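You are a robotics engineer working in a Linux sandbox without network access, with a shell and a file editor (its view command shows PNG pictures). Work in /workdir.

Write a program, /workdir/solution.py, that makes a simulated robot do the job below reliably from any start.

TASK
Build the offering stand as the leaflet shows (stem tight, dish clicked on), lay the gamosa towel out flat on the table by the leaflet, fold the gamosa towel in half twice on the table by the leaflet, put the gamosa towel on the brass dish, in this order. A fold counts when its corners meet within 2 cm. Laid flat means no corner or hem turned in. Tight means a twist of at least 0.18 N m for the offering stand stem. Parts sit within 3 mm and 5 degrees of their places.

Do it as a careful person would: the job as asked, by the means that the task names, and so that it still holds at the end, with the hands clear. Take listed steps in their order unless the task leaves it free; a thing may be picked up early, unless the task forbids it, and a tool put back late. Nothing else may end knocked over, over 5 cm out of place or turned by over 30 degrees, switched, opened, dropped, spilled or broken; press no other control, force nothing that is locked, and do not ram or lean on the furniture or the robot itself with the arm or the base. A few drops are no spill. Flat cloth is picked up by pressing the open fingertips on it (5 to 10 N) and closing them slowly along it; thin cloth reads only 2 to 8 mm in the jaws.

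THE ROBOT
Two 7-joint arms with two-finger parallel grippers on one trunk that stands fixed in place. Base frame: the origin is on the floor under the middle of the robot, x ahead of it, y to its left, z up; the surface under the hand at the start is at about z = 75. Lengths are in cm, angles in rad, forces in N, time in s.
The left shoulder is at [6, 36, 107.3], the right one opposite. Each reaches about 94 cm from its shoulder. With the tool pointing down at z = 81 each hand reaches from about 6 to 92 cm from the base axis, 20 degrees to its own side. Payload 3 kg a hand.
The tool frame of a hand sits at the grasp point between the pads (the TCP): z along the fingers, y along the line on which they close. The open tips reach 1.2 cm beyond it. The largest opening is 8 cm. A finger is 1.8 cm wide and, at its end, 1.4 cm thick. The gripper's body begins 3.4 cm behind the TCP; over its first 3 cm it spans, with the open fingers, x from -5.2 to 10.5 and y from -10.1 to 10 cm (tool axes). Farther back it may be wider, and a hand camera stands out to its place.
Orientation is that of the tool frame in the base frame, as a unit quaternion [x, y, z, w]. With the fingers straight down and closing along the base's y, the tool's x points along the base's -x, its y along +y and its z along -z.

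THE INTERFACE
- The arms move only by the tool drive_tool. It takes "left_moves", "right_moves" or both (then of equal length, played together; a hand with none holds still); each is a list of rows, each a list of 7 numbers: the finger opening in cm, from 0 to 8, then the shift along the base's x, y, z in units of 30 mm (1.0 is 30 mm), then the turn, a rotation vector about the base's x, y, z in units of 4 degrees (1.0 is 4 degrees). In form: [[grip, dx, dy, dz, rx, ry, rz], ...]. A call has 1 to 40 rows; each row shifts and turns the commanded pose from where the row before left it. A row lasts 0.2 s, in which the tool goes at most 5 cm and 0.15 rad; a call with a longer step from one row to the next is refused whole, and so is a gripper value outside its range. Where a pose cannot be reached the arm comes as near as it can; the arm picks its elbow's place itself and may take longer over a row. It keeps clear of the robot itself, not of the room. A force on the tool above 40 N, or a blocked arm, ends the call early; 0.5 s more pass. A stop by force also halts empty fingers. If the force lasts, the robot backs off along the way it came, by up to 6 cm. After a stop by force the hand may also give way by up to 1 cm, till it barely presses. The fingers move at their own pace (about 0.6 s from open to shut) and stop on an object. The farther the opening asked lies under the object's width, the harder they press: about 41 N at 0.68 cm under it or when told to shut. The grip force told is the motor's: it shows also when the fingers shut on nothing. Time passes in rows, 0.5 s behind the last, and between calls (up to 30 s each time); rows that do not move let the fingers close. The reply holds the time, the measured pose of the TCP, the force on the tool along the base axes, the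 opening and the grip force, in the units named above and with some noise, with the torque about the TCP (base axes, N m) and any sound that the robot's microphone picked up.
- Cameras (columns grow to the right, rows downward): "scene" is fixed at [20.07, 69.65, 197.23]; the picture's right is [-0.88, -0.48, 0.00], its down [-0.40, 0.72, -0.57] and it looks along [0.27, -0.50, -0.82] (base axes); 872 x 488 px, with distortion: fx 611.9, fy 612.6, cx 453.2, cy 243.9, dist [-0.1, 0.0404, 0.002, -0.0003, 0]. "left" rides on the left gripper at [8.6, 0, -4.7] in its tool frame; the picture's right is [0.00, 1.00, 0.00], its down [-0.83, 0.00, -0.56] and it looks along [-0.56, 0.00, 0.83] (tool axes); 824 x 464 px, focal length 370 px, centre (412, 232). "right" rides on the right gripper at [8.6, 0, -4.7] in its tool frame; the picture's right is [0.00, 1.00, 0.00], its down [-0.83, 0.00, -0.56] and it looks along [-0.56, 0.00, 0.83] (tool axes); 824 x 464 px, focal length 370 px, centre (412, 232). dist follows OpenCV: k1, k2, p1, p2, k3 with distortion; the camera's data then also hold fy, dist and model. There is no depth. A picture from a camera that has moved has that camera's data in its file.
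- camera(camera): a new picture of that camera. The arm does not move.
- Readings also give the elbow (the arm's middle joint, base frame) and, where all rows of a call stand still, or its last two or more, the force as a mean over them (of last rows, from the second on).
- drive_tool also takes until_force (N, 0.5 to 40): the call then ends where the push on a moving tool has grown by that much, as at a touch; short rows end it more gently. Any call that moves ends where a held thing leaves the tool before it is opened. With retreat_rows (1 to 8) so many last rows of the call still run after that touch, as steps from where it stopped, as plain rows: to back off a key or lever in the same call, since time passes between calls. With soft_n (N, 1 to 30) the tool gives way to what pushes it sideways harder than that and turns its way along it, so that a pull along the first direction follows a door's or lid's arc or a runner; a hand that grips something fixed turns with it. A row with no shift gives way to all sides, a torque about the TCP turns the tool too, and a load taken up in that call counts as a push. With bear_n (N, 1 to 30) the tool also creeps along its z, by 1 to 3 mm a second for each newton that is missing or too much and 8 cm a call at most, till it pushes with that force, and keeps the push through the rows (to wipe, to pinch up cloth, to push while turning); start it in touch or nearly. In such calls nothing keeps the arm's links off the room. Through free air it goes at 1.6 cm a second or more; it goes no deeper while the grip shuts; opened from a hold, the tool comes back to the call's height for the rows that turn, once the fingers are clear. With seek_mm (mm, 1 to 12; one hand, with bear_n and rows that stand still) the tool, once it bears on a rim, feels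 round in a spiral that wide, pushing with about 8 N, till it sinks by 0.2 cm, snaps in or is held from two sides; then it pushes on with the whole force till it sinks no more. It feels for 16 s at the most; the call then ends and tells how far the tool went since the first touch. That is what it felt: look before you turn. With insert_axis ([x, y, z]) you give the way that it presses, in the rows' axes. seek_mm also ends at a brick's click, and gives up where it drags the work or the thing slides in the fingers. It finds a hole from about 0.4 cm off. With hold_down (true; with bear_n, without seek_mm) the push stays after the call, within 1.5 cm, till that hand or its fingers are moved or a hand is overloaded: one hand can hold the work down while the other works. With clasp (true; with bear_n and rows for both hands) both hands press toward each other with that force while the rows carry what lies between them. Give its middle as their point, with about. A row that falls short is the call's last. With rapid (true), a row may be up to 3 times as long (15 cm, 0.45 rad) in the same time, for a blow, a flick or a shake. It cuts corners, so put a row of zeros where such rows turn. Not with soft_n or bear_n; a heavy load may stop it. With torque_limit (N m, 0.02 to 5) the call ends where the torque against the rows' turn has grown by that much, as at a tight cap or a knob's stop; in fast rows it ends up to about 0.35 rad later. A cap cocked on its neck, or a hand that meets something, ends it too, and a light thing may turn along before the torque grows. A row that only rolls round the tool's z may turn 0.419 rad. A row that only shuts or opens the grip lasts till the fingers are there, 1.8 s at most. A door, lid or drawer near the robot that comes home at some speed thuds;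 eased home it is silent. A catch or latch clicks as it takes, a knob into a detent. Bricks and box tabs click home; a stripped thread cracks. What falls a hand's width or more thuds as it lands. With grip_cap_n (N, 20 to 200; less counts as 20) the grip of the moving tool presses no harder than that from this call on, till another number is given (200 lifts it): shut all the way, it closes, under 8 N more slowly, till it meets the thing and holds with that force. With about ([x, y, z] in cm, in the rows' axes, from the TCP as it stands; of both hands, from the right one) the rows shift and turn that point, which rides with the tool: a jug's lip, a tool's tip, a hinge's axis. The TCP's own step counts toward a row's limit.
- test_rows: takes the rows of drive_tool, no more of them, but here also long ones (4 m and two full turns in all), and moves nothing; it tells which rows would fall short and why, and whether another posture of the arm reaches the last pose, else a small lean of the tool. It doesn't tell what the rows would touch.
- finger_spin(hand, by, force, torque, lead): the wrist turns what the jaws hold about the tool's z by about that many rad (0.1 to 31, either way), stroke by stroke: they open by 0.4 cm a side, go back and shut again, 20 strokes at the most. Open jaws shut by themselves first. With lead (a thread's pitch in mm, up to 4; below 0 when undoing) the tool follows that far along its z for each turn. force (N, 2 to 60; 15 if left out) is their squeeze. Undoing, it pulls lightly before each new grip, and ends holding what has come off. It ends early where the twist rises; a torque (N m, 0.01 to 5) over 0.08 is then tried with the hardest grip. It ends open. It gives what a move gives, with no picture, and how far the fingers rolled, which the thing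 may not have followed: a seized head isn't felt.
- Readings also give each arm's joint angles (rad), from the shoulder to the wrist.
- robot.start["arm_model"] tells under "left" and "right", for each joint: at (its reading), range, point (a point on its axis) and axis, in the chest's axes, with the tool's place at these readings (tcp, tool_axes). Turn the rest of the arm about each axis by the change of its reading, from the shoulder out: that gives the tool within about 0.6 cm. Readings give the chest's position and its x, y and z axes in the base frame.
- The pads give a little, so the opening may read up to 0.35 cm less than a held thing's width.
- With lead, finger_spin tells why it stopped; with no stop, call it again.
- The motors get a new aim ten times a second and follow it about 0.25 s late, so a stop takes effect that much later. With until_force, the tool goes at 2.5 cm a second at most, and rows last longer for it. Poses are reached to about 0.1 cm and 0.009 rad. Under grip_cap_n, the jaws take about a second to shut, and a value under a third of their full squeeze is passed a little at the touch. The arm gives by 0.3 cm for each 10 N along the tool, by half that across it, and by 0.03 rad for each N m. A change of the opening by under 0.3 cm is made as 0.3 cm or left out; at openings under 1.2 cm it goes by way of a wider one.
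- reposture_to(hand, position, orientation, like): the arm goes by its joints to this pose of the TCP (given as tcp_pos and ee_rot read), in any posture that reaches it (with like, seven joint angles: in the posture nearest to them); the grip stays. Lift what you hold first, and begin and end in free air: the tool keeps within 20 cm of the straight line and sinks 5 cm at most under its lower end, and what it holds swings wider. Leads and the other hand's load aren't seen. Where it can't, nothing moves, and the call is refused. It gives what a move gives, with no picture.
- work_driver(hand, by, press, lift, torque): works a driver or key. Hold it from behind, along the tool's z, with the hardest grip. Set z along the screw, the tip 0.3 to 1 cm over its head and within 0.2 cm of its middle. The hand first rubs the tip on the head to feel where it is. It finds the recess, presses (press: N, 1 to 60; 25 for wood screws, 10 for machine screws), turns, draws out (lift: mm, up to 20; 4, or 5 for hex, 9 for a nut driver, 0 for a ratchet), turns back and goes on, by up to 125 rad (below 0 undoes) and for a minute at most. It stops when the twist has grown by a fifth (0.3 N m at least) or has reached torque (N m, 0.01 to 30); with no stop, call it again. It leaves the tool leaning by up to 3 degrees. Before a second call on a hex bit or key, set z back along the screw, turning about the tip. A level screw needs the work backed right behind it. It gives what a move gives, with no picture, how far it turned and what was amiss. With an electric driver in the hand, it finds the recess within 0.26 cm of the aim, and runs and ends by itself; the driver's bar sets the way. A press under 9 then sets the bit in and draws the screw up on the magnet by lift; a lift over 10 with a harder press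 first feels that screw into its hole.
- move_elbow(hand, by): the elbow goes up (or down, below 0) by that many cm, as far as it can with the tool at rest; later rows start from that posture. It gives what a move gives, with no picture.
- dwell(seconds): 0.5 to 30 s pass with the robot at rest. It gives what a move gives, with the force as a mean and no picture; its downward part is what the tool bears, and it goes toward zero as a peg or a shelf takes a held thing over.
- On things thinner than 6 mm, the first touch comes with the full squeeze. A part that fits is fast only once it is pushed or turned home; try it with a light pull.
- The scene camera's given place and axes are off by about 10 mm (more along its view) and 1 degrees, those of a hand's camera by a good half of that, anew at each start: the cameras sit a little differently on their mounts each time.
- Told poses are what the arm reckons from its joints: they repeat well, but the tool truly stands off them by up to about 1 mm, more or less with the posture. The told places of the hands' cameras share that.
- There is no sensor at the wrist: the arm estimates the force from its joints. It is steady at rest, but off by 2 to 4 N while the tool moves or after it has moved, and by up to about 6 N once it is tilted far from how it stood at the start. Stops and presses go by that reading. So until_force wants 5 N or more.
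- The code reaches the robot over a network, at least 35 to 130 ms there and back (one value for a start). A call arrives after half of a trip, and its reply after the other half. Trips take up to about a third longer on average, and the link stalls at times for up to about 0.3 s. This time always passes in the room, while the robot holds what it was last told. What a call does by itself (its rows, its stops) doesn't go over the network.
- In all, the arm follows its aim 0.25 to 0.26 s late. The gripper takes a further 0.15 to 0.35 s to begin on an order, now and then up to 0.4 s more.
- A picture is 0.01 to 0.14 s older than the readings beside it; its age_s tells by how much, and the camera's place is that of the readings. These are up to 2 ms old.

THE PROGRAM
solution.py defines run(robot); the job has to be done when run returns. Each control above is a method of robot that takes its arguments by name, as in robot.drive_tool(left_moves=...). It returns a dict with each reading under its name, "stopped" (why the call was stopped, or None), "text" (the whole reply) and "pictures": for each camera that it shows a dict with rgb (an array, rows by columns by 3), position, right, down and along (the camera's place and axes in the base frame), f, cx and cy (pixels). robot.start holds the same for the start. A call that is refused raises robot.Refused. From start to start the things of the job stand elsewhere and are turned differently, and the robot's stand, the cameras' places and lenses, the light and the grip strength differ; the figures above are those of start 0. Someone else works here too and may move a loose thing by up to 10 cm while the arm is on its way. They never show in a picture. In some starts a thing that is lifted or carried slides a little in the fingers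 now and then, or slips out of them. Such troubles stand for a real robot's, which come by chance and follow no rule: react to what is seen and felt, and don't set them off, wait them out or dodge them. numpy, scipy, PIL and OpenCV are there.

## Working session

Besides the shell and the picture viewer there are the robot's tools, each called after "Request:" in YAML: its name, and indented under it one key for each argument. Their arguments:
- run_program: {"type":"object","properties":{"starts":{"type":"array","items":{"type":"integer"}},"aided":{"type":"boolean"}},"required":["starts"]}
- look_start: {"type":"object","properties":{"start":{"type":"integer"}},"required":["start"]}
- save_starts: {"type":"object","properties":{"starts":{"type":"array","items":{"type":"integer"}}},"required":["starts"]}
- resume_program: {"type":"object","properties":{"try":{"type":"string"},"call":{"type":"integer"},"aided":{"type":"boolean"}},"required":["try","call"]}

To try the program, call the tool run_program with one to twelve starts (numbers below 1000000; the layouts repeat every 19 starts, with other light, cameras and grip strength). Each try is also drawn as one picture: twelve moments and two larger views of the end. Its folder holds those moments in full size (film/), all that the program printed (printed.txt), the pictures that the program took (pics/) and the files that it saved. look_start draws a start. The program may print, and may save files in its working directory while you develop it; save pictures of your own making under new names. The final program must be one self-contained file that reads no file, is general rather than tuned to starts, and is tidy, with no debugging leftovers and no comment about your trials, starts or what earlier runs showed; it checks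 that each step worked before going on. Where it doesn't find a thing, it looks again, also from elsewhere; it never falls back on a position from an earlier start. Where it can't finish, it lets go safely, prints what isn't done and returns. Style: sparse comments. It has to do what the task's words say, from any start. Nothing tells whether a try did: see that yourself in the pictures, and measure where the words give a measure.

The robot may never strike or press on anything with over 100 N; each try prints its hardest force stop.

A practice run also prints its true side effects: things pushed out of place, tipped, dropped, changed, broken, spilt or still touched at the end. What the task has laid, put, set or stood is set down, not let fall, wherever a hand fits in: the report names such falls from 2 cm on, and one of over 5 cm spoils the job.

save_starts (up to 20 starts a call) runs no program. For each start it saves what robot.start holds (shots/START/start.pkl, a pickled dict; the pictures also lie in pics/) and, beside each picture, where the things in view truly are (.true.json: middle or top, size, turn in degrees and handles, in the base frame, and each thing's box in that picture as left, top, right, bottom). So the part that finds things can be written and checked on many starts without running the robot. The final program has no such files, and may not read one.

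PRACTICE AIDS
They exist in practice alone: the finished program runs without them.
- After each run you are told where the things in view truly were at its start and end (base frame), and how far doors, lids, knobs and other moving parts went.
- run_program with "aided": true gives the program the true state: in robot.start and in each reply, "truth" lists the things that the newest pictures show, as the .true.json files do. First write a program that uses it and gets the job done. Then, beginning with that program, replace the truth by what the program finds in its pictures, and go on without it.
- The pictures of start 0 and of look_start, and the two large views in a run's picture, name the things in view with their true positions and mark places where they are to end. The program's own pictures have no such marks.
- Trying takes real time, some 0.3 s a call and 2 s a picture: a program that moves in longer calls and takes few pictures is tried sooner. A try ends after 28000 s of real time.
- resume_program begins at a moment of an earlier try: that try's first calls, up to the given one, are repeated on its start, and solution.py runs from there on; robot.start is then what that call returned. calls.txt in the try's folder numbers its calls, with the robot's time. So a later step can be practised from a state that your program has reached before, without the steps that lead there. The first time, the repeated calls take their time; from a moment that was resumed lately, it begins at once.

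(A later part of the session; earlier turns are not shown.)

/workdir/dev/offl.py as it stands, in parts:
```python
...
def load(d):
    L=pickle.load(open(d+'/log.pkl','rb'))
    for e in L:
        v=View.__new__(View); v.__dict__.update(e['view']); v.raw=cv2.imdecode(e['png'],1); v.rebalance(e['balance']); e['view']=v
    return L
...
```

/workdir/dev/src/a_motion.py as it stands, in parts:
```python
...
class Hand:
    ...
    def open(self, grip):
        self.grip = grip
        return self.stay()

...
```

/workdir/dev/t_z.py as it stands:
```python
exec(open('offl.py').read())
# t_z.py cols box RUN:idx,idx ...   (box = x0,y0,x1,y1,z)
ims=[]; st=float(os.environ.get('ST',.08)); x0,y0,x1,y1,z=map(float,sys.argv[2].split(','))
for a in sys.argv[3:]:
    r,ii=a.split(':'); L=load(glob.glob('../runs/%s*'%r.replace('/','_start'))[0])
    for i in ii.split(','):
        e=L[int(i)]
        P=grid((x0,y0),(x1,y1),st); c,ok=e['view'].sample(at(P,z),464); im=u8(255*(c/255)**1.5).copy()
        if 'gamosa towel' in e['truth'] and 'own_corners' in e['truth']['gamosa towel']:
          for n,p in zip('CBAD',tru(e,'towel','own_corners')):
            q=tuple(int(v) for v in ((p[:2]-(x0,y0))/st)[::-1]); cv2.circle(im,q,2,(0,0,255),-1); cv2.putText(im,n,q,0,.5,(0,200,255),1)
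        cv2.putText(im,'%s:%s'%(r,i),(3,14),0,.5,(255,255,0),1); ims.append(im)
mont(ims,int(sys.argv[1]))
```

View /workdir/tmp/a.png

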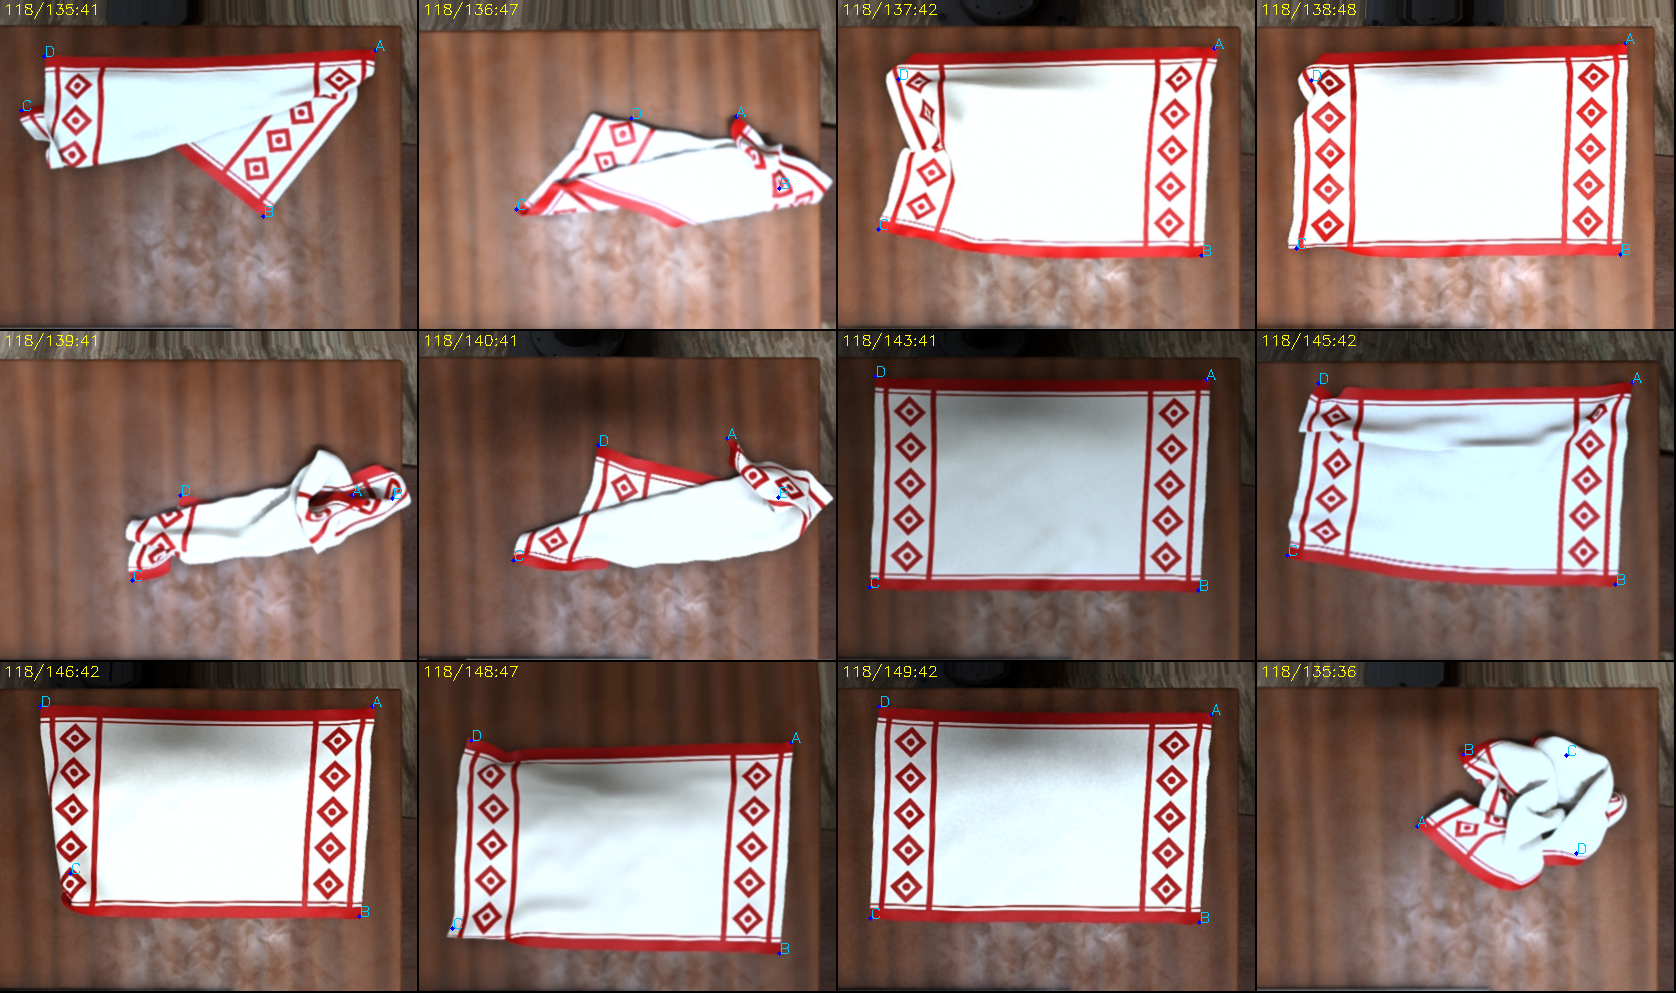

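```bash
cd /workdir/dev; ST=.125 python3 t_z.py 4 -3,-8,38,44,75.1 118/135:44,48,54 118/136:53,56,59,65 118/137:48 118/138:53,67 118/139:50,53,56,60 118/146:45,47; cp ../tmp/a.png ../tmp/b.png; ST=.125 python3 t_z.py 4 -3,-8,38,44,75.1 118/148:50,54,57,60 118/146:50,54 118/145:46,50 118/143:56 118/140:46,48,49 118/138:55,56,58,61
```

```text
(no output)
```

View /workdir/tmp/b.png

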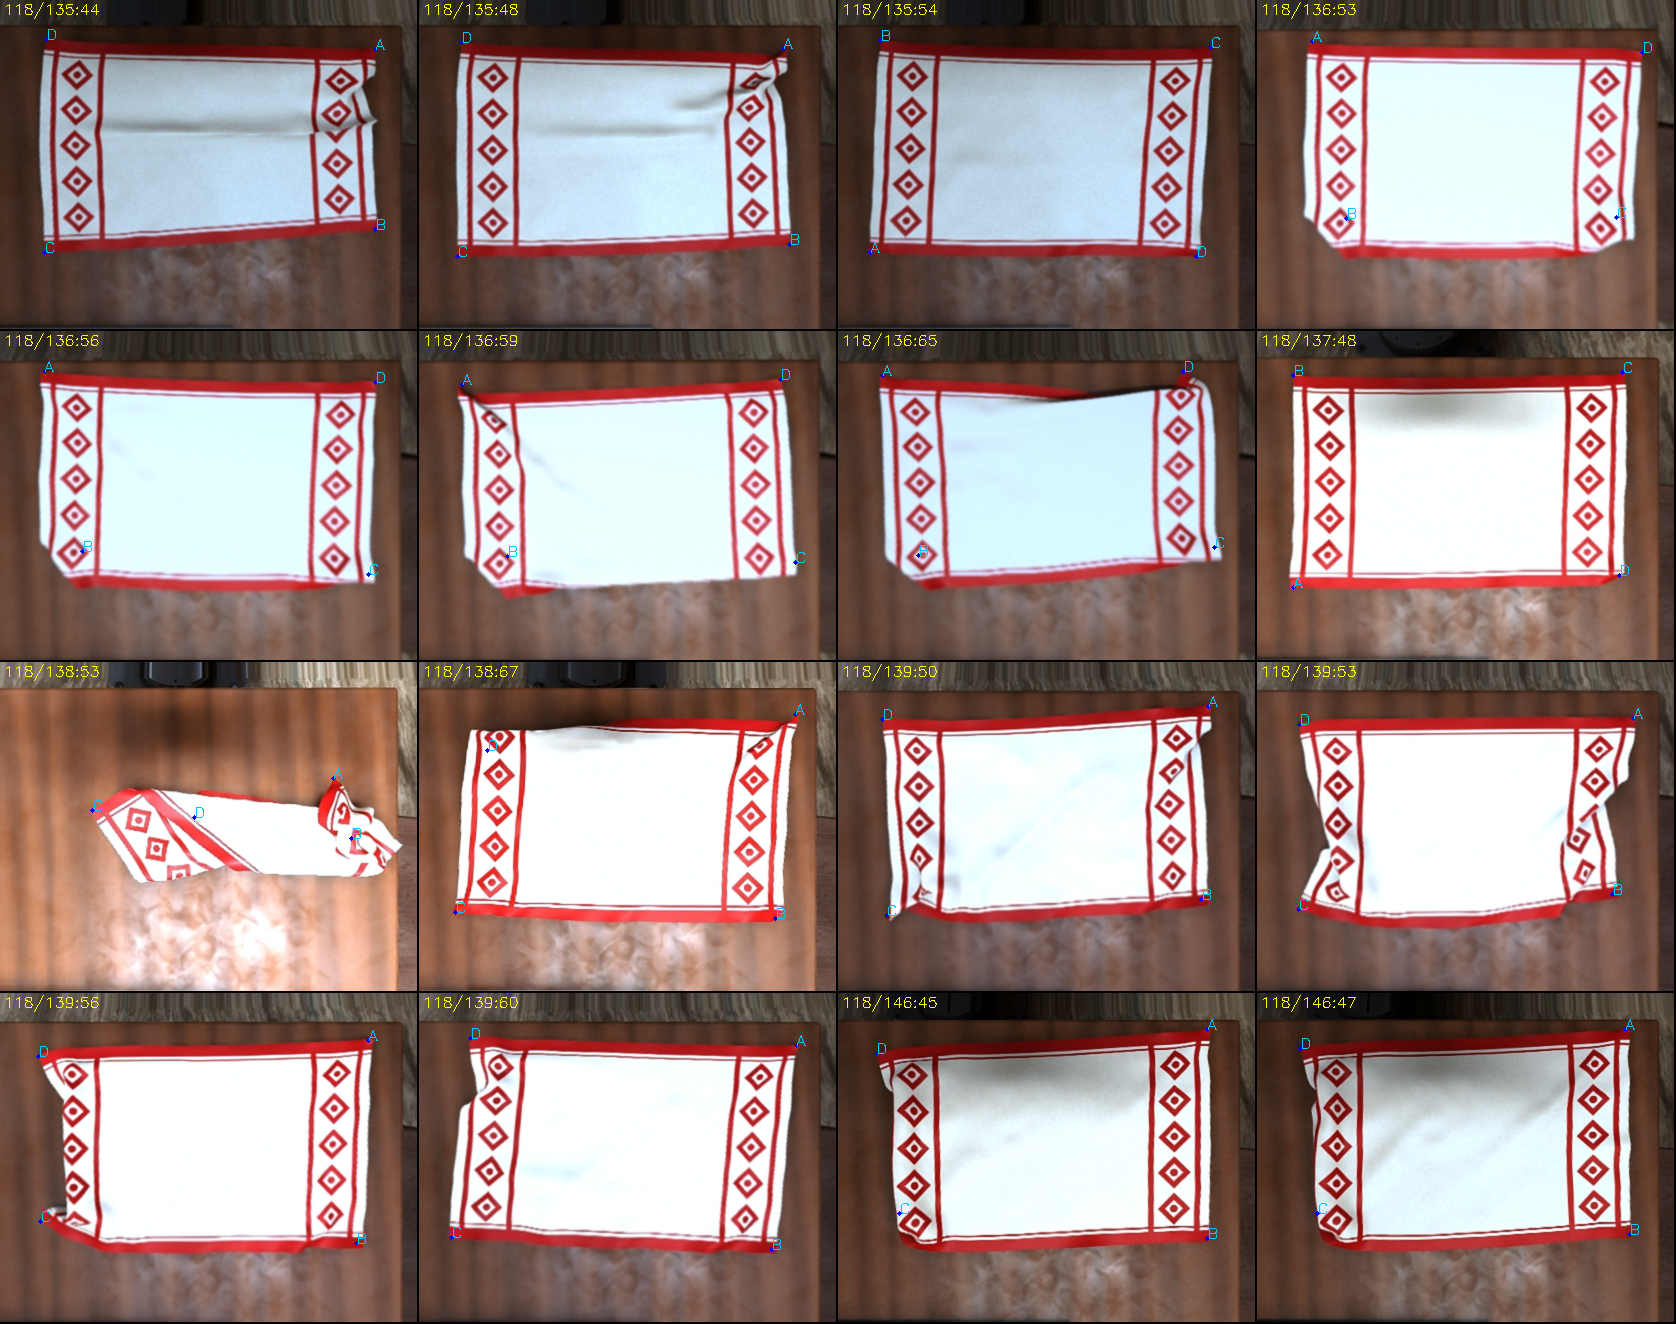

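View /workdir/tmp/a.png

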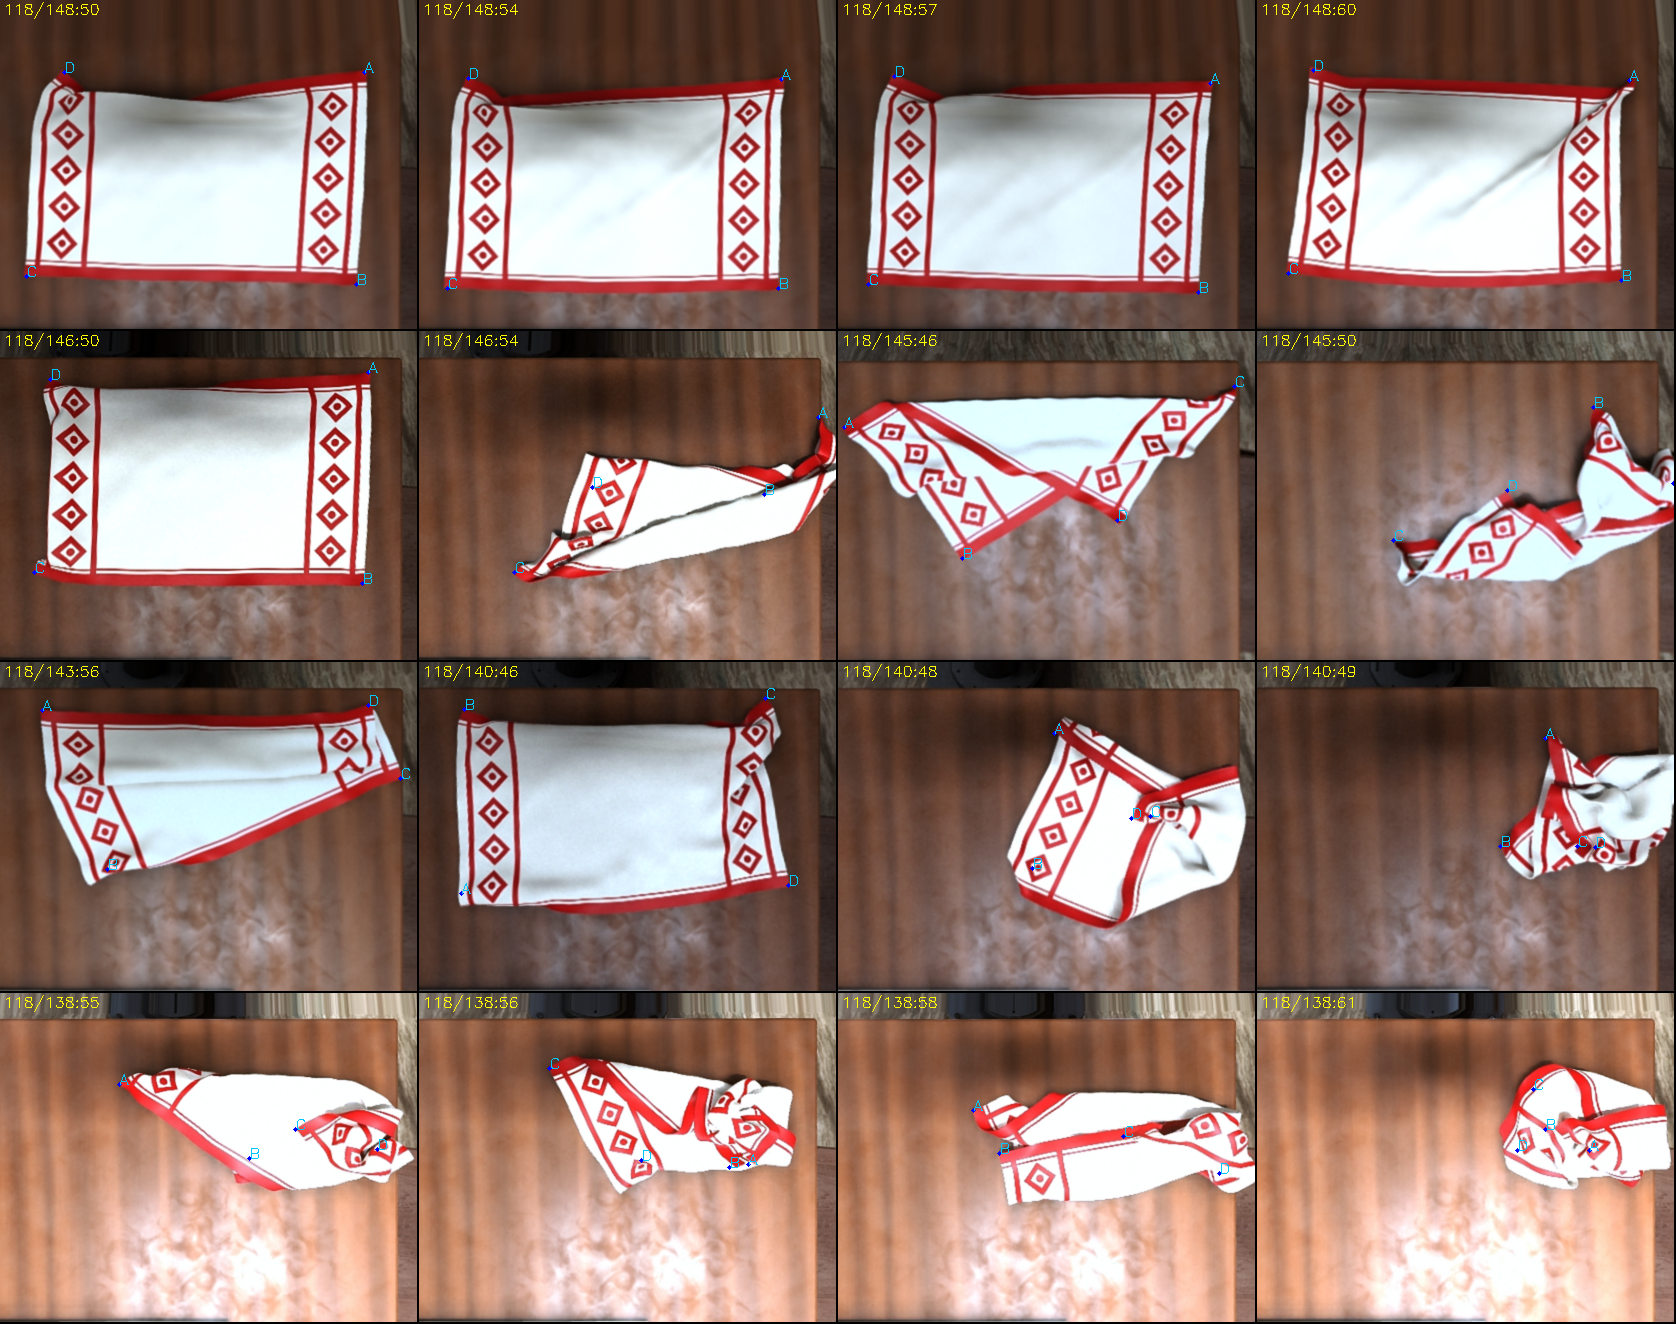

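```bash
cd /workdir/runs; for s in 135 136 137 138 139 140 143 145 146 148 149; do echo "== $s"; grep -E "^ W[0-9]+ [0-9]+ lay" 118_start$s/printed.txt | cut -c1-230; done; cd ../dev; python3 - <<'E'
exec(open('offl.py').read())
L=pickle.load(open('../runs/118_start148/log.pkl','rb'))
print(L[54]['truth']['gamosa towel'])
E
```

```text
== 135
 W252 33 lay 10.8,-5.3,75.2 24.0,24.9,75.1 3.3,38.9,75.3 4.1,-2.4,75.1 0.52 78.2  <3.9,-2.4L1.0 24.1,24.9L0.9 3.3,38.9R0.9> <3.4,38.7R0.8 2.8,30.2L0.3> curl3.1,37.7:1.0 p0.26 <3.4,-0.9L0.9 11.6,-5.3L0.4 3.0,7.9R0.3> curl3.8,-0.6:1
 W295 38 lay 28.6,-2.4,75.1 25.7,38.9,75.1 3.2,38.9,75.5 1.9,-2.2,75.2 0.93 76.7  <28.5,-2.6R1.0 25.9,39.0L0.9 3.1,39.0R0.9 1.9,-2.4L0.9> <3.5,38.8R0.8 3.3,29.5L0.3> curl3.8,38.9:1.0 p0.26 <1.5,-1.4L0.9 2.8,7.6R0.3> curl1.7,-1.4:1
 W341 44 lay 29.1,-3.2,75.1 27.5,38.3,75.1 3.0,37.6,76.2 2.3,-2.7,75.1 0.94 77.0  <29.0,-3.3R1.0 27.5,38.5L1.0 2.3,-2.8L1.0> <28.9,-3.2R0.9 29.8,5.3L0.3> curl28.3,-3.3:1.0 p0.29 <11.3,3.9R0.9> p0.24 
 W424 53 lay 2.9,38.5,75.1 2.0,-2.7,75.1 28.6,-4.0,75.7 29.1,36.8,75.1 0.98 76.0  <28.6,-4.2R1.0 3.0,38.5R1.0 2.1,-2.8L0.9 29.2,36.9L0.9> p0.22/0.26 
== 136
 W325 39 lay 24.2,36.9,75.1 24.3,3.2,75.1 2.2,-1.1,75.5 3.5,40.2,75.6 0.96 77.4  <2.0,-1.5L0.9 3.5,40.2R0.9> <3.7,40.2R0.9 2.4,31.4L0.3> curl3.3,39.8:1.0 p0.22 <1.7,0.5L0.9 1.6,9.1R0.3> curl1.6,0.5:1.0 p0.26 
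 W368 44 lay 27.4,38.1,75.1 24.5,2.3,75.1 2.0,-2.4,75.6 3.4,38.9,75.5 0.97 76.7  <3.2,39.0R1.0 1.9,-3.0L0.9> <3.6,39.0R0.9 2.7,30.5L0.3> curl3.7,38.8:1.0 p0.22 <1.3,-0.4L0.8> curl1.9,-0.5:0.9 p0.26 
 W407 48 lay 25.9,39.0,75.1 25.2,3.0,75.1 3.7,-2.6,75.9 3.0,37.2,75.5 0.91 76.7  <2.9,37.4R1.0 29.4,7.0L0.6> <3.2,37.4R1.0 4.3,28.8L0.4> curl3.1,37.7:1.0 p0.00 <3.0,37.9R0.9 3.8,29.0L0.3> curl3.4,37.9:1.0 p0.24 <> p0.22 
 W487 58 lay 24.1,39.1,75.1 25.0,2.1,75.1 2.6,-2.4,75.5 2.1,35.2,75.1 0.9 77.3  <2.8,-2.8L1.0> <3.1,-2.4L0.9 4.0,6.8R0.3> curl3.1,-2.2:1.0 p0.29 CAP
== 137
 W266 33 lay 25.7,-3.0,75.1 28.9,37.4,75.5 3.0,39.0,75.6 6.9,-0.4,75.1 0.9 77.9  <25.7,-3.1R1.0 29.1,37.8L1.0 3.1,39.5R0.7> <25.3,-2.8R0.9 26.8,6.1L0.3> curl25.4,-2.5:1.0 p0.25 <> p0.46 
 W351 44 lay 2.2,37.7,75.3 2.5,-3.5,75.1 29.0,-3.4,76.0 27.6,37.3,75.1 0.98 76.4  <29.1,-4.0R1.0 2.4,37.9R1.0 2.6,-3.6L1.0 28.4,37.3L0.7> p0.26/0.22 
== 138
 W289 31 lay 28.1,-3.1,75.1 28.8,37.4,75.1 2.4,38.0,75.6 7.0,-1.2,75.1 0.95 76.8  <28.9,37.7L0.9 2.5,38.2R0.9> <2.9,38.1R0.9 3.5,29.0L0.3> curl3.0,38.3:1.0 p0.26 <16.4,3.1L0.9> curl14.7,9.8:0.8 <16.5,3.4L1.0> curl10.9,9.5:0.8 p0.0
 W493 57 lay 28.3,-3.5,75.8 29.1,36.5,75.1 3.5,39.0,75.9 8.0,0.5,75.3 0.91 76.7  <28.4,-3.8R0.9 29.1,37.2L0.9> <28.1,-3.1R0.9 28.1,6.0L0.3> curl27.7,-3.3:1.0 p0.29 <4.2,12.3L0.8> curl4.0,12.4:1.0 <4.5,12.3L0.9 6.3,20.8R0.3> curl4.
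== 139
 W348 46 lay 28.7,-1.9,75.8 26.7,37.4,77.0 2.5,38.3,75.7 4.2,-2.4,75.3 0.9 77.2  <27.2,38.5L1.0 2.5,38.6R0.9 4.3,-2.6L0.9> <2.8,38.1R1.0 2.3,30.2L0.3> curl2.8,37.8:1.0 p0.36 <3.9,-1.7L0.9 3.2,6.9R0.3> curl3.9,-1.2:1.0 p0.30 
 W389 50 lay 27.9,-2.8,75.1 26.0,36.4,76.7 4.1,39.0,75.6 4.8,-2.7,75.3 0.87 78.2  <4.8,-3.0L1.0 4.0,39.4R0.9 26.3,37.3L0.9> <4.2,38.8R0.9 3.2,30.5L0.3> curl4.5,38.8:1.0 p0.26 <4.3,-1.4L0.9 3.3,7.6R0.3> curl4.1,-1.0:1.0 p0.26 
 W432 54 lay 25.6,-2.9,75.1 28.3,36.6,76.8 2.9,38.1,75.9 4.9,-3.2,75.3 0.89 78.6  <28.9,37.4L1.0 2.8,38.7R0.9> <3.0,38.0R0.9 2.6,29.9L0.3> curl3.4,37.8:1.0 p0.26 <10.8,8.6L0.9> curl10.5,8.8:1.0 <10.9,8.5L0.9 11.3,16.8R0.3> curl11.
 W481 59 lay 27.6,-4.0,75.4 29.0,36.0,76.8 3.6,39.2,75.7 2.7,-1.6,75.4 0.95 77.0  <27.7,-4.3R1.0 3.5,39.3R1.0 29.4,36.8L0.9 2.7,-1.8L0.8> <3.7,38.8R0.9 2.8,30.3L0.3> curl3.9,38.6:1.0 p0.23 <1.9,-0.3L0.9> curl1.7,0.1:1.0 CAP
== 140
 W311 43 lay 1.5,35.3,75.1 2.9,-2.3,75.1 25.9,-2.7,75.1 24.9,38.2,75.6 0.84 78.0  <24.8,38.2L0.9 2.9,-3.0L0.7> <24.6,38.1L0.9 27.3,29.8R0.3> curl24.8,38.0:1.0 p0.19 
== 143
 W254 32 lay 29.1,-4.1,75.2 29.4,37.0,75.5 3.0,38.1,75.5 2.7,-3.3,75.1 1.0 75.6  <29.1,-4.1R1.0 2.8,-3.5L0.9 3.1,38.4R0.9 29.4,37.2L0.9> p0.26/0.26 
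 W451 58 lay 11.5,42.0,75.3 22.9,5.4,75.1 3.1,-2.7,75.7 2.4,38.0,75.6 0.63 77.3  <2.3,38.4R0.9 3.1,-2.8L0.9> <2.8,38.0R0.9 11.5,41.9L0.4> curl3.8,38.4:1.0 p0.22 <2.5,-1.0L1.0 2.1,7.2R0.3> curl2.4,-0.8:1.0 p0.35 CAP
== 145
 W276 35 lay 25.1,-4.2,75.1 28.7,36.8,75.1 3.4,38.9,75.1 3.6,-0.3,75.1 0.87 77.8  <28.8,37.1L1.0 25.3,-4.3R0.8> <24.8,-4.2R0.9 27.2,3.9L0.3> curl24.7,-4.1:1.0 p0.29 <11.9,3.9L0.9> curl7.1,9.6:1.0 <12.0,3.9L0.9> p0.22 
 W330 43 lay 3.9,41.6,75.7 25.4,7.5,75.4 9.0,-7.2,75.4 20.7,26.9,76.3 0.53 77.9  <21.1,27.4L1.0 25.6,7.2R0.9 9.1,-7.5L0.8> <25.3,7.4R0.9 19.9,15.1L0.3> curl25.2,7.4:1.0 p0.00 <26.1,7.9R0.8> curl25.6,7.2:1.0 p0.29 <9.7,29.8L0.9> cu
== 146
 W267 35 lay 23.4,0.8,75.1 28.8,36.9,75.6 2.6,38.5,75.4 2.5,-3.0,75.2 0.93 77.6  <2.8,38.6R0.9 29.0,36.9L0.9 2.5,-3.0L0.8> <3.0,38.3R0.9 2.3,30.4L0.3> curl2.9,38.1:1.0 p0.27 <2.1,-1.8L0.9 1.5,7.0R0.3> curl1.9,-1.3:1.0 p0.34 
 W308 41 lay 24.6,-0.3,76.1 27.7,38.2,75.6 1.5,38.2,75.6 4.5,-3.2,75.1 0.92 77.3  <1.7,38.5R0.9 28.0,38.2L0.9 4.2,-3.5L0.7> <1.9,38.0R0.9 1.5,29.9L0.3> curl2.3,38.1:1.0 
 W364 46 lay 27.2,-3.7,75.2 28.5,37.3,75.6 2.2,38.0,75.7 3.1,-1.7,75.1 0.92 76.8  <2.3,38.2R0.9 28.6,37.7L0.9 27.5,-3.7R0.7> <2.6,37.9R0.9 2.0,29.7L0.3> curl2.6,38.0:1.0 p0.30 <> p0.30 
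== 148
 W286 35 lay 30.3,-3.8,75.1 33.4,37.1,75.4 7.1,38.5,75.5 6.8,-1.5,75.7 0.94 76.6  <7.0,38.5R1.0 6.5,-1.9L0.9 33.3,37.3L0.9> <7.4,38.4R0.9 6.6,30.0L0.3> curl7.7,38.3:1.0 p0.26 <6.2,-1.5L0.9 7.1,7.2R0.3> curl6.4,-1.5:1.0 p0.36 
 W329 41 lay 31.6,-4.7,75.4 32.6,36.5,75.3 6.0,37.6,75.6 6.1,0.1,75.5 0.92 77.5  <5.9,37.7R0.9 31.3,-4.9R0.9 32.6,36.5L0.9> <6.3,37.7R0.8 6.3,28.7L0.3> curl6.3,37.2:1.0 p0.26 <12.9,10.6L0.8> curl12.6,10.9:0.9 <13.5,10.8L0.7 21.2,9
 W385 47 lay 33.0,-4.5,75.5 33.1,36.9,75.3 6.9,37.3,75.7 6.8,-1.8,75.4 0.95 76.7  <32.9,-4.8R0.9 33.2,36.8L0.9 6.8,37.6R0.7 6.2,-1.9L0.7> <7.1,37.1R0.7> curl7.4,36.9:1.0 p0.26 <6.7,-2.4L0.9> curl7.0,-2.6:1.0 p0.18 
 W424 51 lay 32.6,-4.2,75.2 33.6,37.0,75.3 7.4,38.5,75.8 6.6,-0.9,75.6 0.97 76.9  <6.1,-1.2L0.9 7.3,38.6R0.9 32.3,-4.5R0.9 33.7,37.2L0.9 8.7,5.4R0.6> <7.6,38.4R0.9 6.8,30.0L0.3> curl7.6,38.1:1.0 p0.31 <6.2,-0.3L0.9 8.3,7.1R0.5> 
== 149
 W263 35 lay 29.1,-3.9,75.1 29.5,37.2,75.5 3.6,38.7,75.4 2.5,-2.8,75.1 1.0 75.6  <28.9,-4.2R0.9 3.5,38.6R0.9 2.6,-3.1L0.9 29.6,37.1L0.8> p0.25/0.25 
{'name': 'gamosa towel', 'centre': array([20.5, 16.7, 75.2]), 'corners': [[33.9, 32.3, 75.7], [33.8, -6.8, 75.4], [60.0, -9.5, 75.5], [60.1, 31.9, 75.3]], 'top_z': 76.7, 'own_corners': array([[33. , -4.5, 75.5],
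       [33.1, 36.9, 75.3],
       [ 6.9, 37.3, 75.7],
       [ 6.8, -1.8, 75.4]]), 'lies_open': 0.95}
```

```bash
cd /workdir/dev; ST=.115 python3 t_z.py 4 -3,-8,36,38,75.1 118/135:38,39 118/136:45 118/137:39,40 118/138:46 118/139:39 118/140:39 118/143:39 118/145:39 118/146:39 118/148:45 118/149:38,39 118/137:44,45; grep -h -A3 "STATE" ../runs/118_start1{36,39,40}/printed.txt | cut -c1-400
```

```text
STATE 215 {'dish': [21.98, -30.36]} real 900 cpu 14 drive_ 149/779s camera 43/63s repost 3/19s test_r 20/20s robot 318 <18.3,11.8R0.8> <18.2,12.5R0.5 9.7,17.2L0.4> p0.26 <> curl16.7,8.0:0.7 <> Could not lay the towel flat: the corner was not caught.

 W241 25 drop_off 23.2,4.2,75.1 20.6,37.0,75.1 12.1,32.8,75.7 11.8,18.6,75.1 0.32 81.1  <> p0.31 
 W262 29 drop_off 11.1,14.3,75.1 9.9,35.3,77.9 9.5,26.0,77.2 24.5,15.0,75.1 0.39 79.7  <24.7,14.9R1.0> <24.4,15.2R0.9 25.6,23.6L0.3> curl24.3,15.2:1.0 p0.00 <25.0,15.0R1.0 25.9,23.0L0.3> curl24.9,15.2:1.0 p0.26 <6.0,14.7L0.8> curl6.0,15.0:1.0 <6.2,14.6L0.9 9.3,22.4R0.3> curl6.4,14.7:1.0 p0.29 
--
STATE 189 {'dish': [26.78, -28.74]} real 807 cpu 12 drive_ 138/723s camera 36/47s repost 2/16s test_r 13/10s robot 297 <18.1,11.9R0.8> <17.9,12.3R0.4 9.4,17.3L0.4> p0.30 <> p0.36 
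 W218 27 turn_out 27.9,8.4,76.1 17.0,41.8,75.1 11.9,38.3,94.9 17.5,14.5,75.1 0.23 95.3  <18.8,19.8R0.7> curl18.5,9.9:0.7 <18.9,20.1R0.6> Could not lay the towel flat: the corner was not caught.

 W229 28 drop_off 28.2,8.6,75.8 17.9,41.0,75.1 17.5,36.1,79.1 17.5,14.5,75.1 0.26 80.4  <14.6,35.6L0.7> <15.3,35.3L0.6 13.6,36.9R0.3> curl16.7,31.9:0.7 p0.40 
--
STATE 182 {'dish': [21.67, -29.8]} real 846 cpu 11 drive_ 131/752s camera 36/53s repost 2/16s test_r 13/12s robot 293 <17.3,12.1R0.8> <17.4,12.7R0.5 9.0,17.3L0.4> p0.30 <19.5,3.2R0.9> p0.26 
 W210 26 turn_out 26.0,3.6,75.1 17.7,37.0,75.1 11.6,37.9,94.9 11.5,14.4,75.6 0.31 94.9  <26.4,3.7R0.9 11.7,14.3L0.9> curl11.7,14.2:1.0 <11.8,14.4L0.8 13.0,22.6R0.3> curl11.8,14.2:1.0 
  !call 219 it slipped out of the fingers [('r', [14.8, 16.0, 78.4], 0.05)] []
Could not lay the towel flat: it slipped out of the fingers.
```

View /workdir/tmp/a.png

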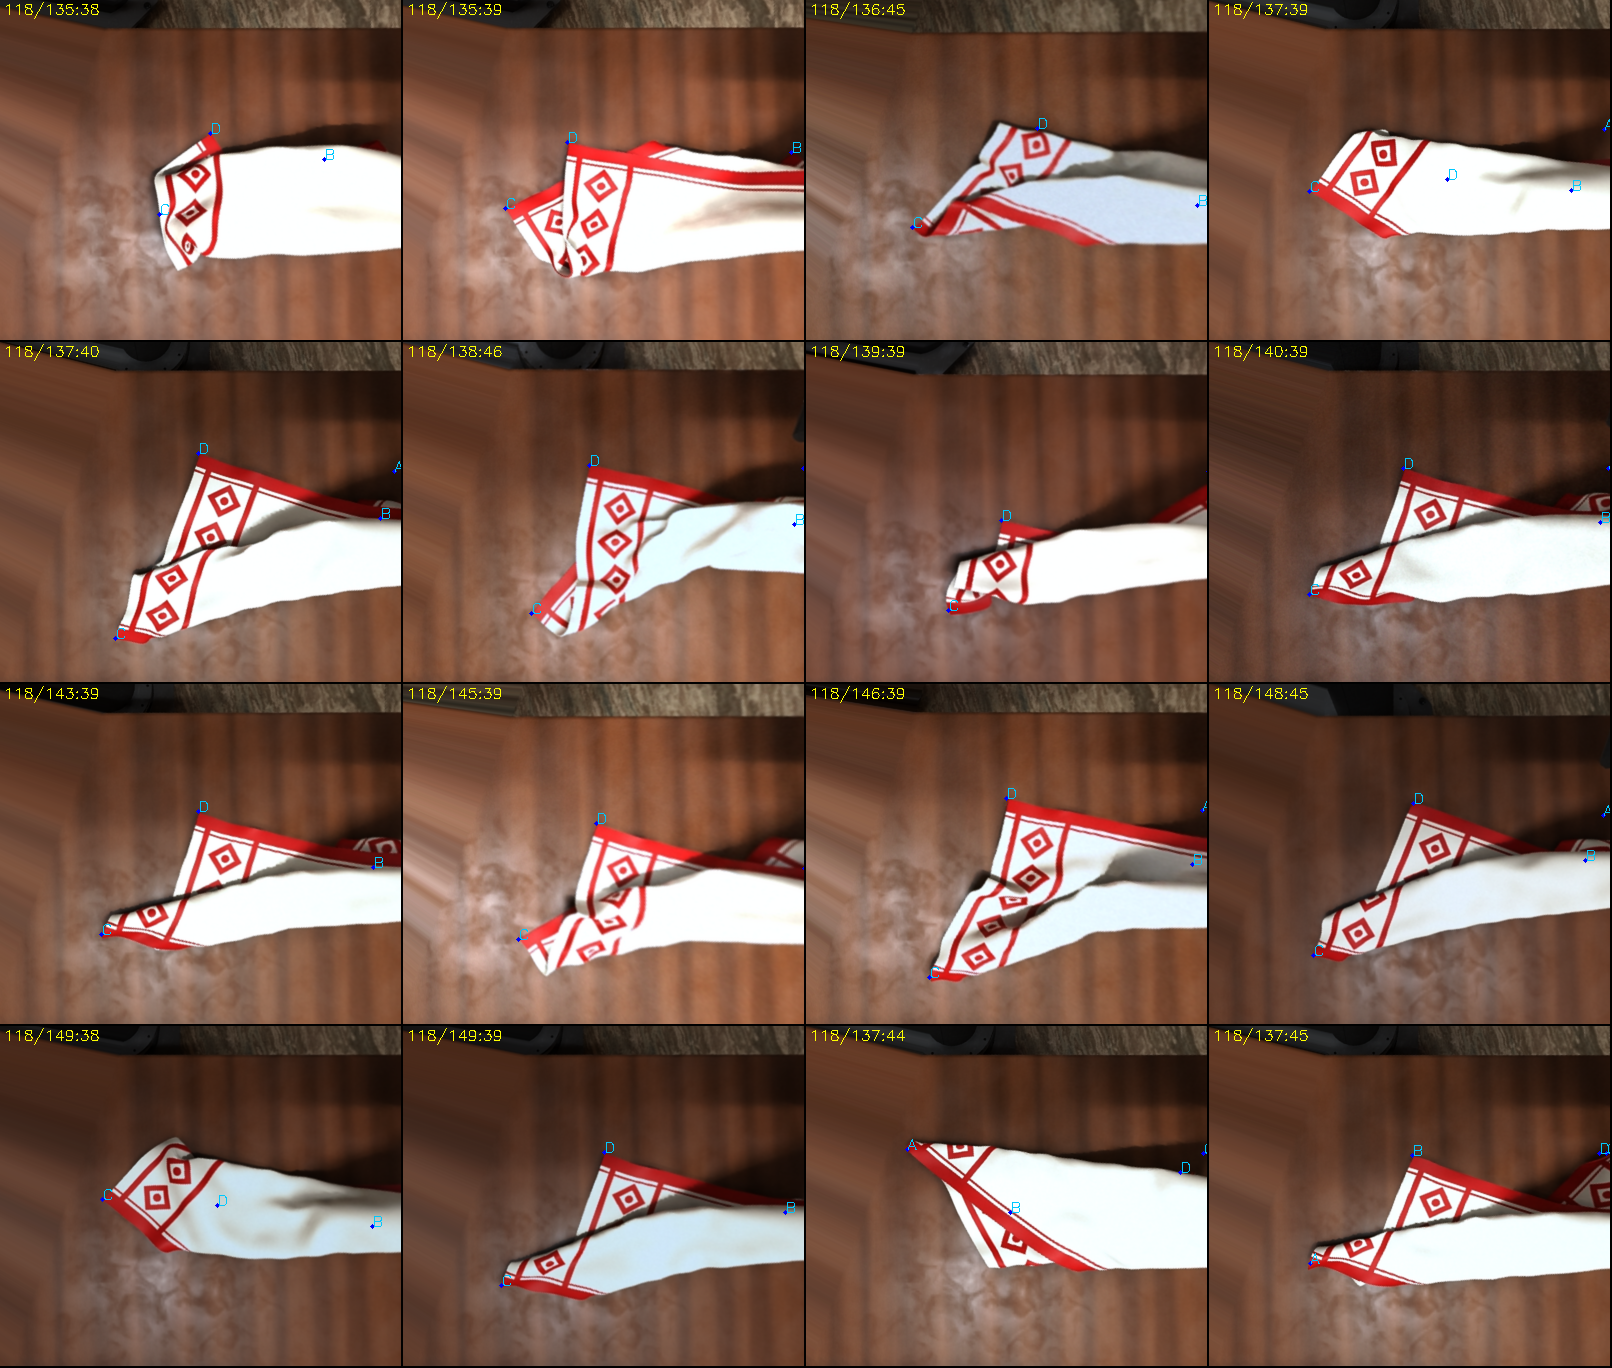

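```bash
cd /workdir/dev; python3 - <<'E'
exec(open('offl.py').read())
for d in sorted(glob.glob('../runs/118_*')):
    L=pickle.load(open(d+'/log.pkl','rb'))
    t=L[10]['truth']
    print(d[-3:], L[10]['frame'][0][:2].round(1), [(n[-8:], np.round(v['centre'],0).tolist()) for n,v in t.items() if 'centre' in v])
E
cat src/c_survey.py; sed -n 1,160p src/b_view.py | head -80
```

```text
135 [42.5  0. ] [('and foot', [22.0, -30.0, 80.0]), ('tal ring', [6.0, -18.0, 76.0]), ('r collar', [8.0, -28.0, 76.0]), ('and stem', [6.0, -37.0, 77.0]), ('ass dish', [22.0, -4.0, 77.0]), ('sa towel', [15.0, 27.0, 77.0]), (' leaflet', [48.0, 0.0, 88.0])]
136 [52.  0.] [('and foot', [21.0, -30.0, 80.0]), ('tal ring', [5.0, -17.0, 76.0]), ('r collar', [8.0, -28.0, 76.0]), ('and stem', [5.0, -37.0, 77.0]), ('ass dish', [22.0, -4.0, 77.0]), ('sa towel', [16.0, 27.0, 77.0]), (' leaflet', [48.0, 0.0, 88.0])]
137 [37.5 -5. ] [('and foot', [22.0, -30.0, 80.0]), ('tal ring', [8.0, -20.0, 76.0]), ('r collar', [7.0, -28.0, 76.0]), ('and stem', [4.0, -38.0, 77.0]), ('ass dish', [22.0, -4.0, 77.0]), ('sa towel', [15.0, 27.0, 77.0]), (' leaflet', [48.0, 0.0, 88.0])]
138 [37.5 -9.5] [('and foot', [24.0, -30.0, 80.0]), ('tal ring', [6.0, -18.0, 76.0]), ('r collar', [6.0, -28.0, 76.0]), ('and stem', [8.0, -38.0, 78.0]), ('ass dish', [22.0, -4.0, 77.0]), ('sa towel', [15.0, 26.0, 77.0]), (' leaflet', [48.0, -0.0, 88.0])]
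139 [47. -5.] [('and foot', [26.0, -30.0, 80.0]), ('tal ring', [10.0, -20.0, 76.0]), ('r collar', [6.0, -28.0, 76.0]), ('and stem', [9.0, -37.0, 77.0]), ('ass dish', [22.0, -4.0, 77.0]), ('sa towel', [16.0, 27.0, 77.0]), (' leaflet', [48.0, 0.0, 88.0])]
140 [32.5 -5. ] [('and foot', [22.0, -30.0, 80.0]), ('tal ring', [10.0, -18.0, 76.0]), ('r collar', [8.0, -29.0, 76.0]), ('and stem', [4.0, -37.0, 77.0]), ('ass dish', [22.0, -4.0, 77.0]), ('sa towel', [15.0, 27.0, 77.0]), (' leaflet', [48.0, 0.0, 88.0])]
143 [32.5  0. ] [('and foot', [22.0, -30.0, 80.0]), ('tal ring', [6.0, -20.0, 76.0]), ('r collar', [9.0, -27.0, 76.0]), ('and stem', [4.0, -37.0, 77.0]), ('ass dish', [22.0, -4.0, 77.0]), ('sa towel', [15.0, 27.0, 77.0]), (' leaflet', [48.0, 0.0, 88.0])]
144 [50.8  5.6] [('and foot', [26.0, -30.0, 80.0]), ('tal ring', [9.0, -17.0, 76.0]), ('r collar', [6.0, -28.0, 76.0]), ('and stem', [6.0, -38.0, 77.0]), ('ass dish', [22.0, -4.0, 77.0]), ('sa towel', [16.0, 27.0, 77.0]), (' leaflet', [48.0, -1.0, 88.0]), ('jar lid', [63.0, -1.0, 86.0])]
145 [52.  0.] [('and foot', [26.0, -30.0, 80.0]), ('tal ring', [9.0, -19.0, 76.0]), ('r collar', [9.0, -27.0, 76.0]), ('and stem', [7.0, -37.0, 77.0]), ('ass dish', [22.0, -4.0, 77.0]), ('sa towel', [16.0, 27.0, 77.0]), (' leaflet', [48.0, 0.0, 88.0])]
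146 [37.5 10. ] [('and foot', [24.0, -29.0, 80.0]), ('tal ring', [5.0, -17.0, 76.0]), ('r collar', [5.0, -28.0, 76.0]), ('and stem', [6.0, -38.0, 77.0]), ('ass dish', [22.0, -4.0, 77.0]), ('sa towel', [15.0, 27.0, 77.0]), (' leaflet', [48.0, 0.0, 88.0])]
148 [27. -5.] [('and foot', [23.0, -30.0, 80.0]), ('tal ring', [8.0, -18.0, 76.0]), ('r collar', [7.0, -28.0, 76.0]), ('and stem', [8.0, -37.0, 77.0]), ('ass dish', [22.0, -4.0, 77.0]), ('sa towel', [16.0, 27.0, 77.0]), (' leaflet', [48.0, 0.0, 88.0])]
149 [37.5  0. ] [('and foot', [23.0, -29.0, 80.0]), ('tal ring', [7.0, -16.0, 76.0]), ('r collar', [9.0, -28.0, 76.0]), ('and stem', [8.0, -37.0, 77.0]), ('ass dish', [22.0, -4.0, 77.0]), ('sa towel', [15.0, 27.0, 77.0]), (' leaflet', [48.0, 0.0, 88.0])]


def survey(rig):
    """Looks round with both hands, calibrates their cameras and takes the table's frame."""
    views = {hand: [] for hand in rig.hands}
    for x, y, z, yaw, tilt in ((42, 22, 116, 35, 30), (32, 22, 125, 0, 20), (52, 22, 122, 0, 8),
                               (48, 42, 118, -50, 30), (62, 38, 120, -95, 20)):
        rig.move({hand: [viewpoint(np.array([x, y * hand.side, z]), rad(yaw) * hand.side, rad(tilt))] for hand in rig.hands})
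        for hand in rig.hands:
            views[hand].append(hand.look())
    for hand in rig.hands:
        calibrate(hand, views[hand])
    views = views[rig.left] + views[rig.right]
    origin, yaw, score = find_table(views)
    if score < 0.6:
        raise Trouble('the table was not found')
    rig.adopt_frame(origin, yaw)
    for view in views:
        view.eye, view.axes = rig.local(view.eye), rig.axes.T @ view.axes
    return views


def overhead(hand, place, height, yaw=None, tilt=rad(10)):
    """Brings the camera straight over a place, at a yaw near the given one, and takes a picture."""
    easy = hand.easy_yaw(place)
    wanted = hand.pose.yaw if yaw is None else yaw
    poses = [viewpoint(at(place, TABLE + height), option, tilt) for option in easy + np.radians(np.arange(-135, 136, 15))]
    poses.sort(key=lambda pose: abs(pose.yaw - wanted) + max(hand.stretch(pose) - 66, 34 - hand.stretch(pose), 0))
    for pose in poses[:8]:
        way = hand.way_to(hand.reaching(pose), pose.pos[2])
        if hand.can(*way):
            hand.move(*way)
            return hand.look()
    raise Trouble('no viewpoint is in reach')


class View:
    """A hand camera's picture, with its pose corrected for how the camera sits on its mount."""

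    def __init__(self, picture, hand):
        self.raw = np.ascontiguousarray(picture['rgb'], np.uint8)
        self.told_eye = hand.rig.local(picture['position']) + hand.bias
        self.told_axes = hand.rig.axes.T @ np.array([picture[key] for key in ('right', 'down', 'along')], float).T
        self.focal, self.centre = picture['f'], np.array([picture['cx'], picture['cy']]) - 0.5
        self.remount(hand.mount)
        self.rebalance(hand.balance)

    def remount(self, mount):
        self.eye = self.told_eye + self.told_axes @ mount[:3]
        self.axes = self.told_axes @ turned(mount[3:])

    def rebalance(self, balance):
        self.rgb = cv2.GaussianBlur(np.minimum(self.raw * balance, 255).astype(np.float32), (0, 0), 0.6)

    def pixels(self, points):
        local = (np.asarray(points, float) - self.eye) @ self.axes
        return local[..., :2] / np.maximum(local[..., 2:], 1e-3) * self.focal + self.centre

    def rays(self, pixels):
        flat = (np.asarray(pixels, float) - self.centre) / self.focal
        rays = np.concatenate([flat, np.ones_like(flat[..., :1])], -1) @ self.axes.T
        return rays / np.linalg.norm(rays, axis=-1, keepdims=True)

    def clear(self, pixels, floor=FINGER_ROW):
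        """Whether pixels lie in the picture and above the band that the fingers travel in."""
        u, v = pixels[..., 0], pixels[..., 1]
        height, width = self.raw.shape[:2]
        return (u > 2) & (u < width - 3) & (v > 2) & (v < min(floor, height - 3))

    def colours(self, pixels):
        pixels = pixels.astype(np.float32)
        colours = cv2.remap(self.rgb, pixels.reshape(len(pixels), -1, 2), None, cv2.INTER_LINEAR, borderMode=cv2.BORDER_REPLICATE)
        return colours.reshape(pixels.shape[:-1] + (3,))

    def sample(self, points, floor=FINGER_ROW):
        pixels = self.pixels(points)
        return self.colours(pixels), self.clear(pixels, floor)


def steepest_rise(profile):
    rise = np.maximum(np.diff(profile), 0)
    first = max(rise.argmax() - 2, 0)
    weights = rise[first:first + 5] + 1e-6
    return first + 0.5 + weights @ np.arange(len(weights)) / weights.sum()


def find_pads(views):
    """The outer tip corners of the two open pads in the picture, and the colour of the grey fingers beside them."""
    stack = np.array([view.raw for view in views])
    colour, brightest = stack.mean(0), cv2.GaussianBlur(stack.max((0, 3)).astype(np.float32), (0, 0), 0.8)
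    grey = colour.max(2)
    dark = (brightest < 1.5 * np.percentile(brightest[340:], 6) + 12).astype(np.uint8)
    dark[:280] = 0
    count, labels, stats, middles = cv2.connectedComponentsWithStats(cv2.morphologyEx(dark, cv2.MORPH_OPEN, np.ones((9, 9))))
    corners, greys = [], []
    for side in (-1, 1):
        pad = max(range(1, count), key=lambda i: stats[i, 4] * ((middles[i, 0] - views[0].centre[0]) * side > 0))
        rows, columns = np.nonzero(labels == pad)
        top = int(np.percentile(rows, 2))
        lines = np.arange(top + 8, min(top + 38, rows.max()))
        rough = [side * (side * columns[rows == v]).max() for v in lines]
        edge = np.polyfit(lines, [u + side * (steepest_rise(grey[v, u + side * np.arange(-5, 7)]) - 5)
                                  for u, v in zip(rough, lines)], 1)
        tip = np.median([top + 4 - steepest_rise(grey[top + 4 - np.arange(14), int(np.polyval(edge, top)) - side * i])
                         for i in range(10, 28)])
        corners.append([np.polyval(edge, tip), tip])
        greys += [colour[v, u + side * 9] for u, v in zip(rough, lines)]
    return np.array(corners), np.median(greys, 0)


def match_features(views):
    sift = cv2.SIFT_create(2500, contrastThreshold=0.02)
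    features, pairs = [], []
    for view in views:
```

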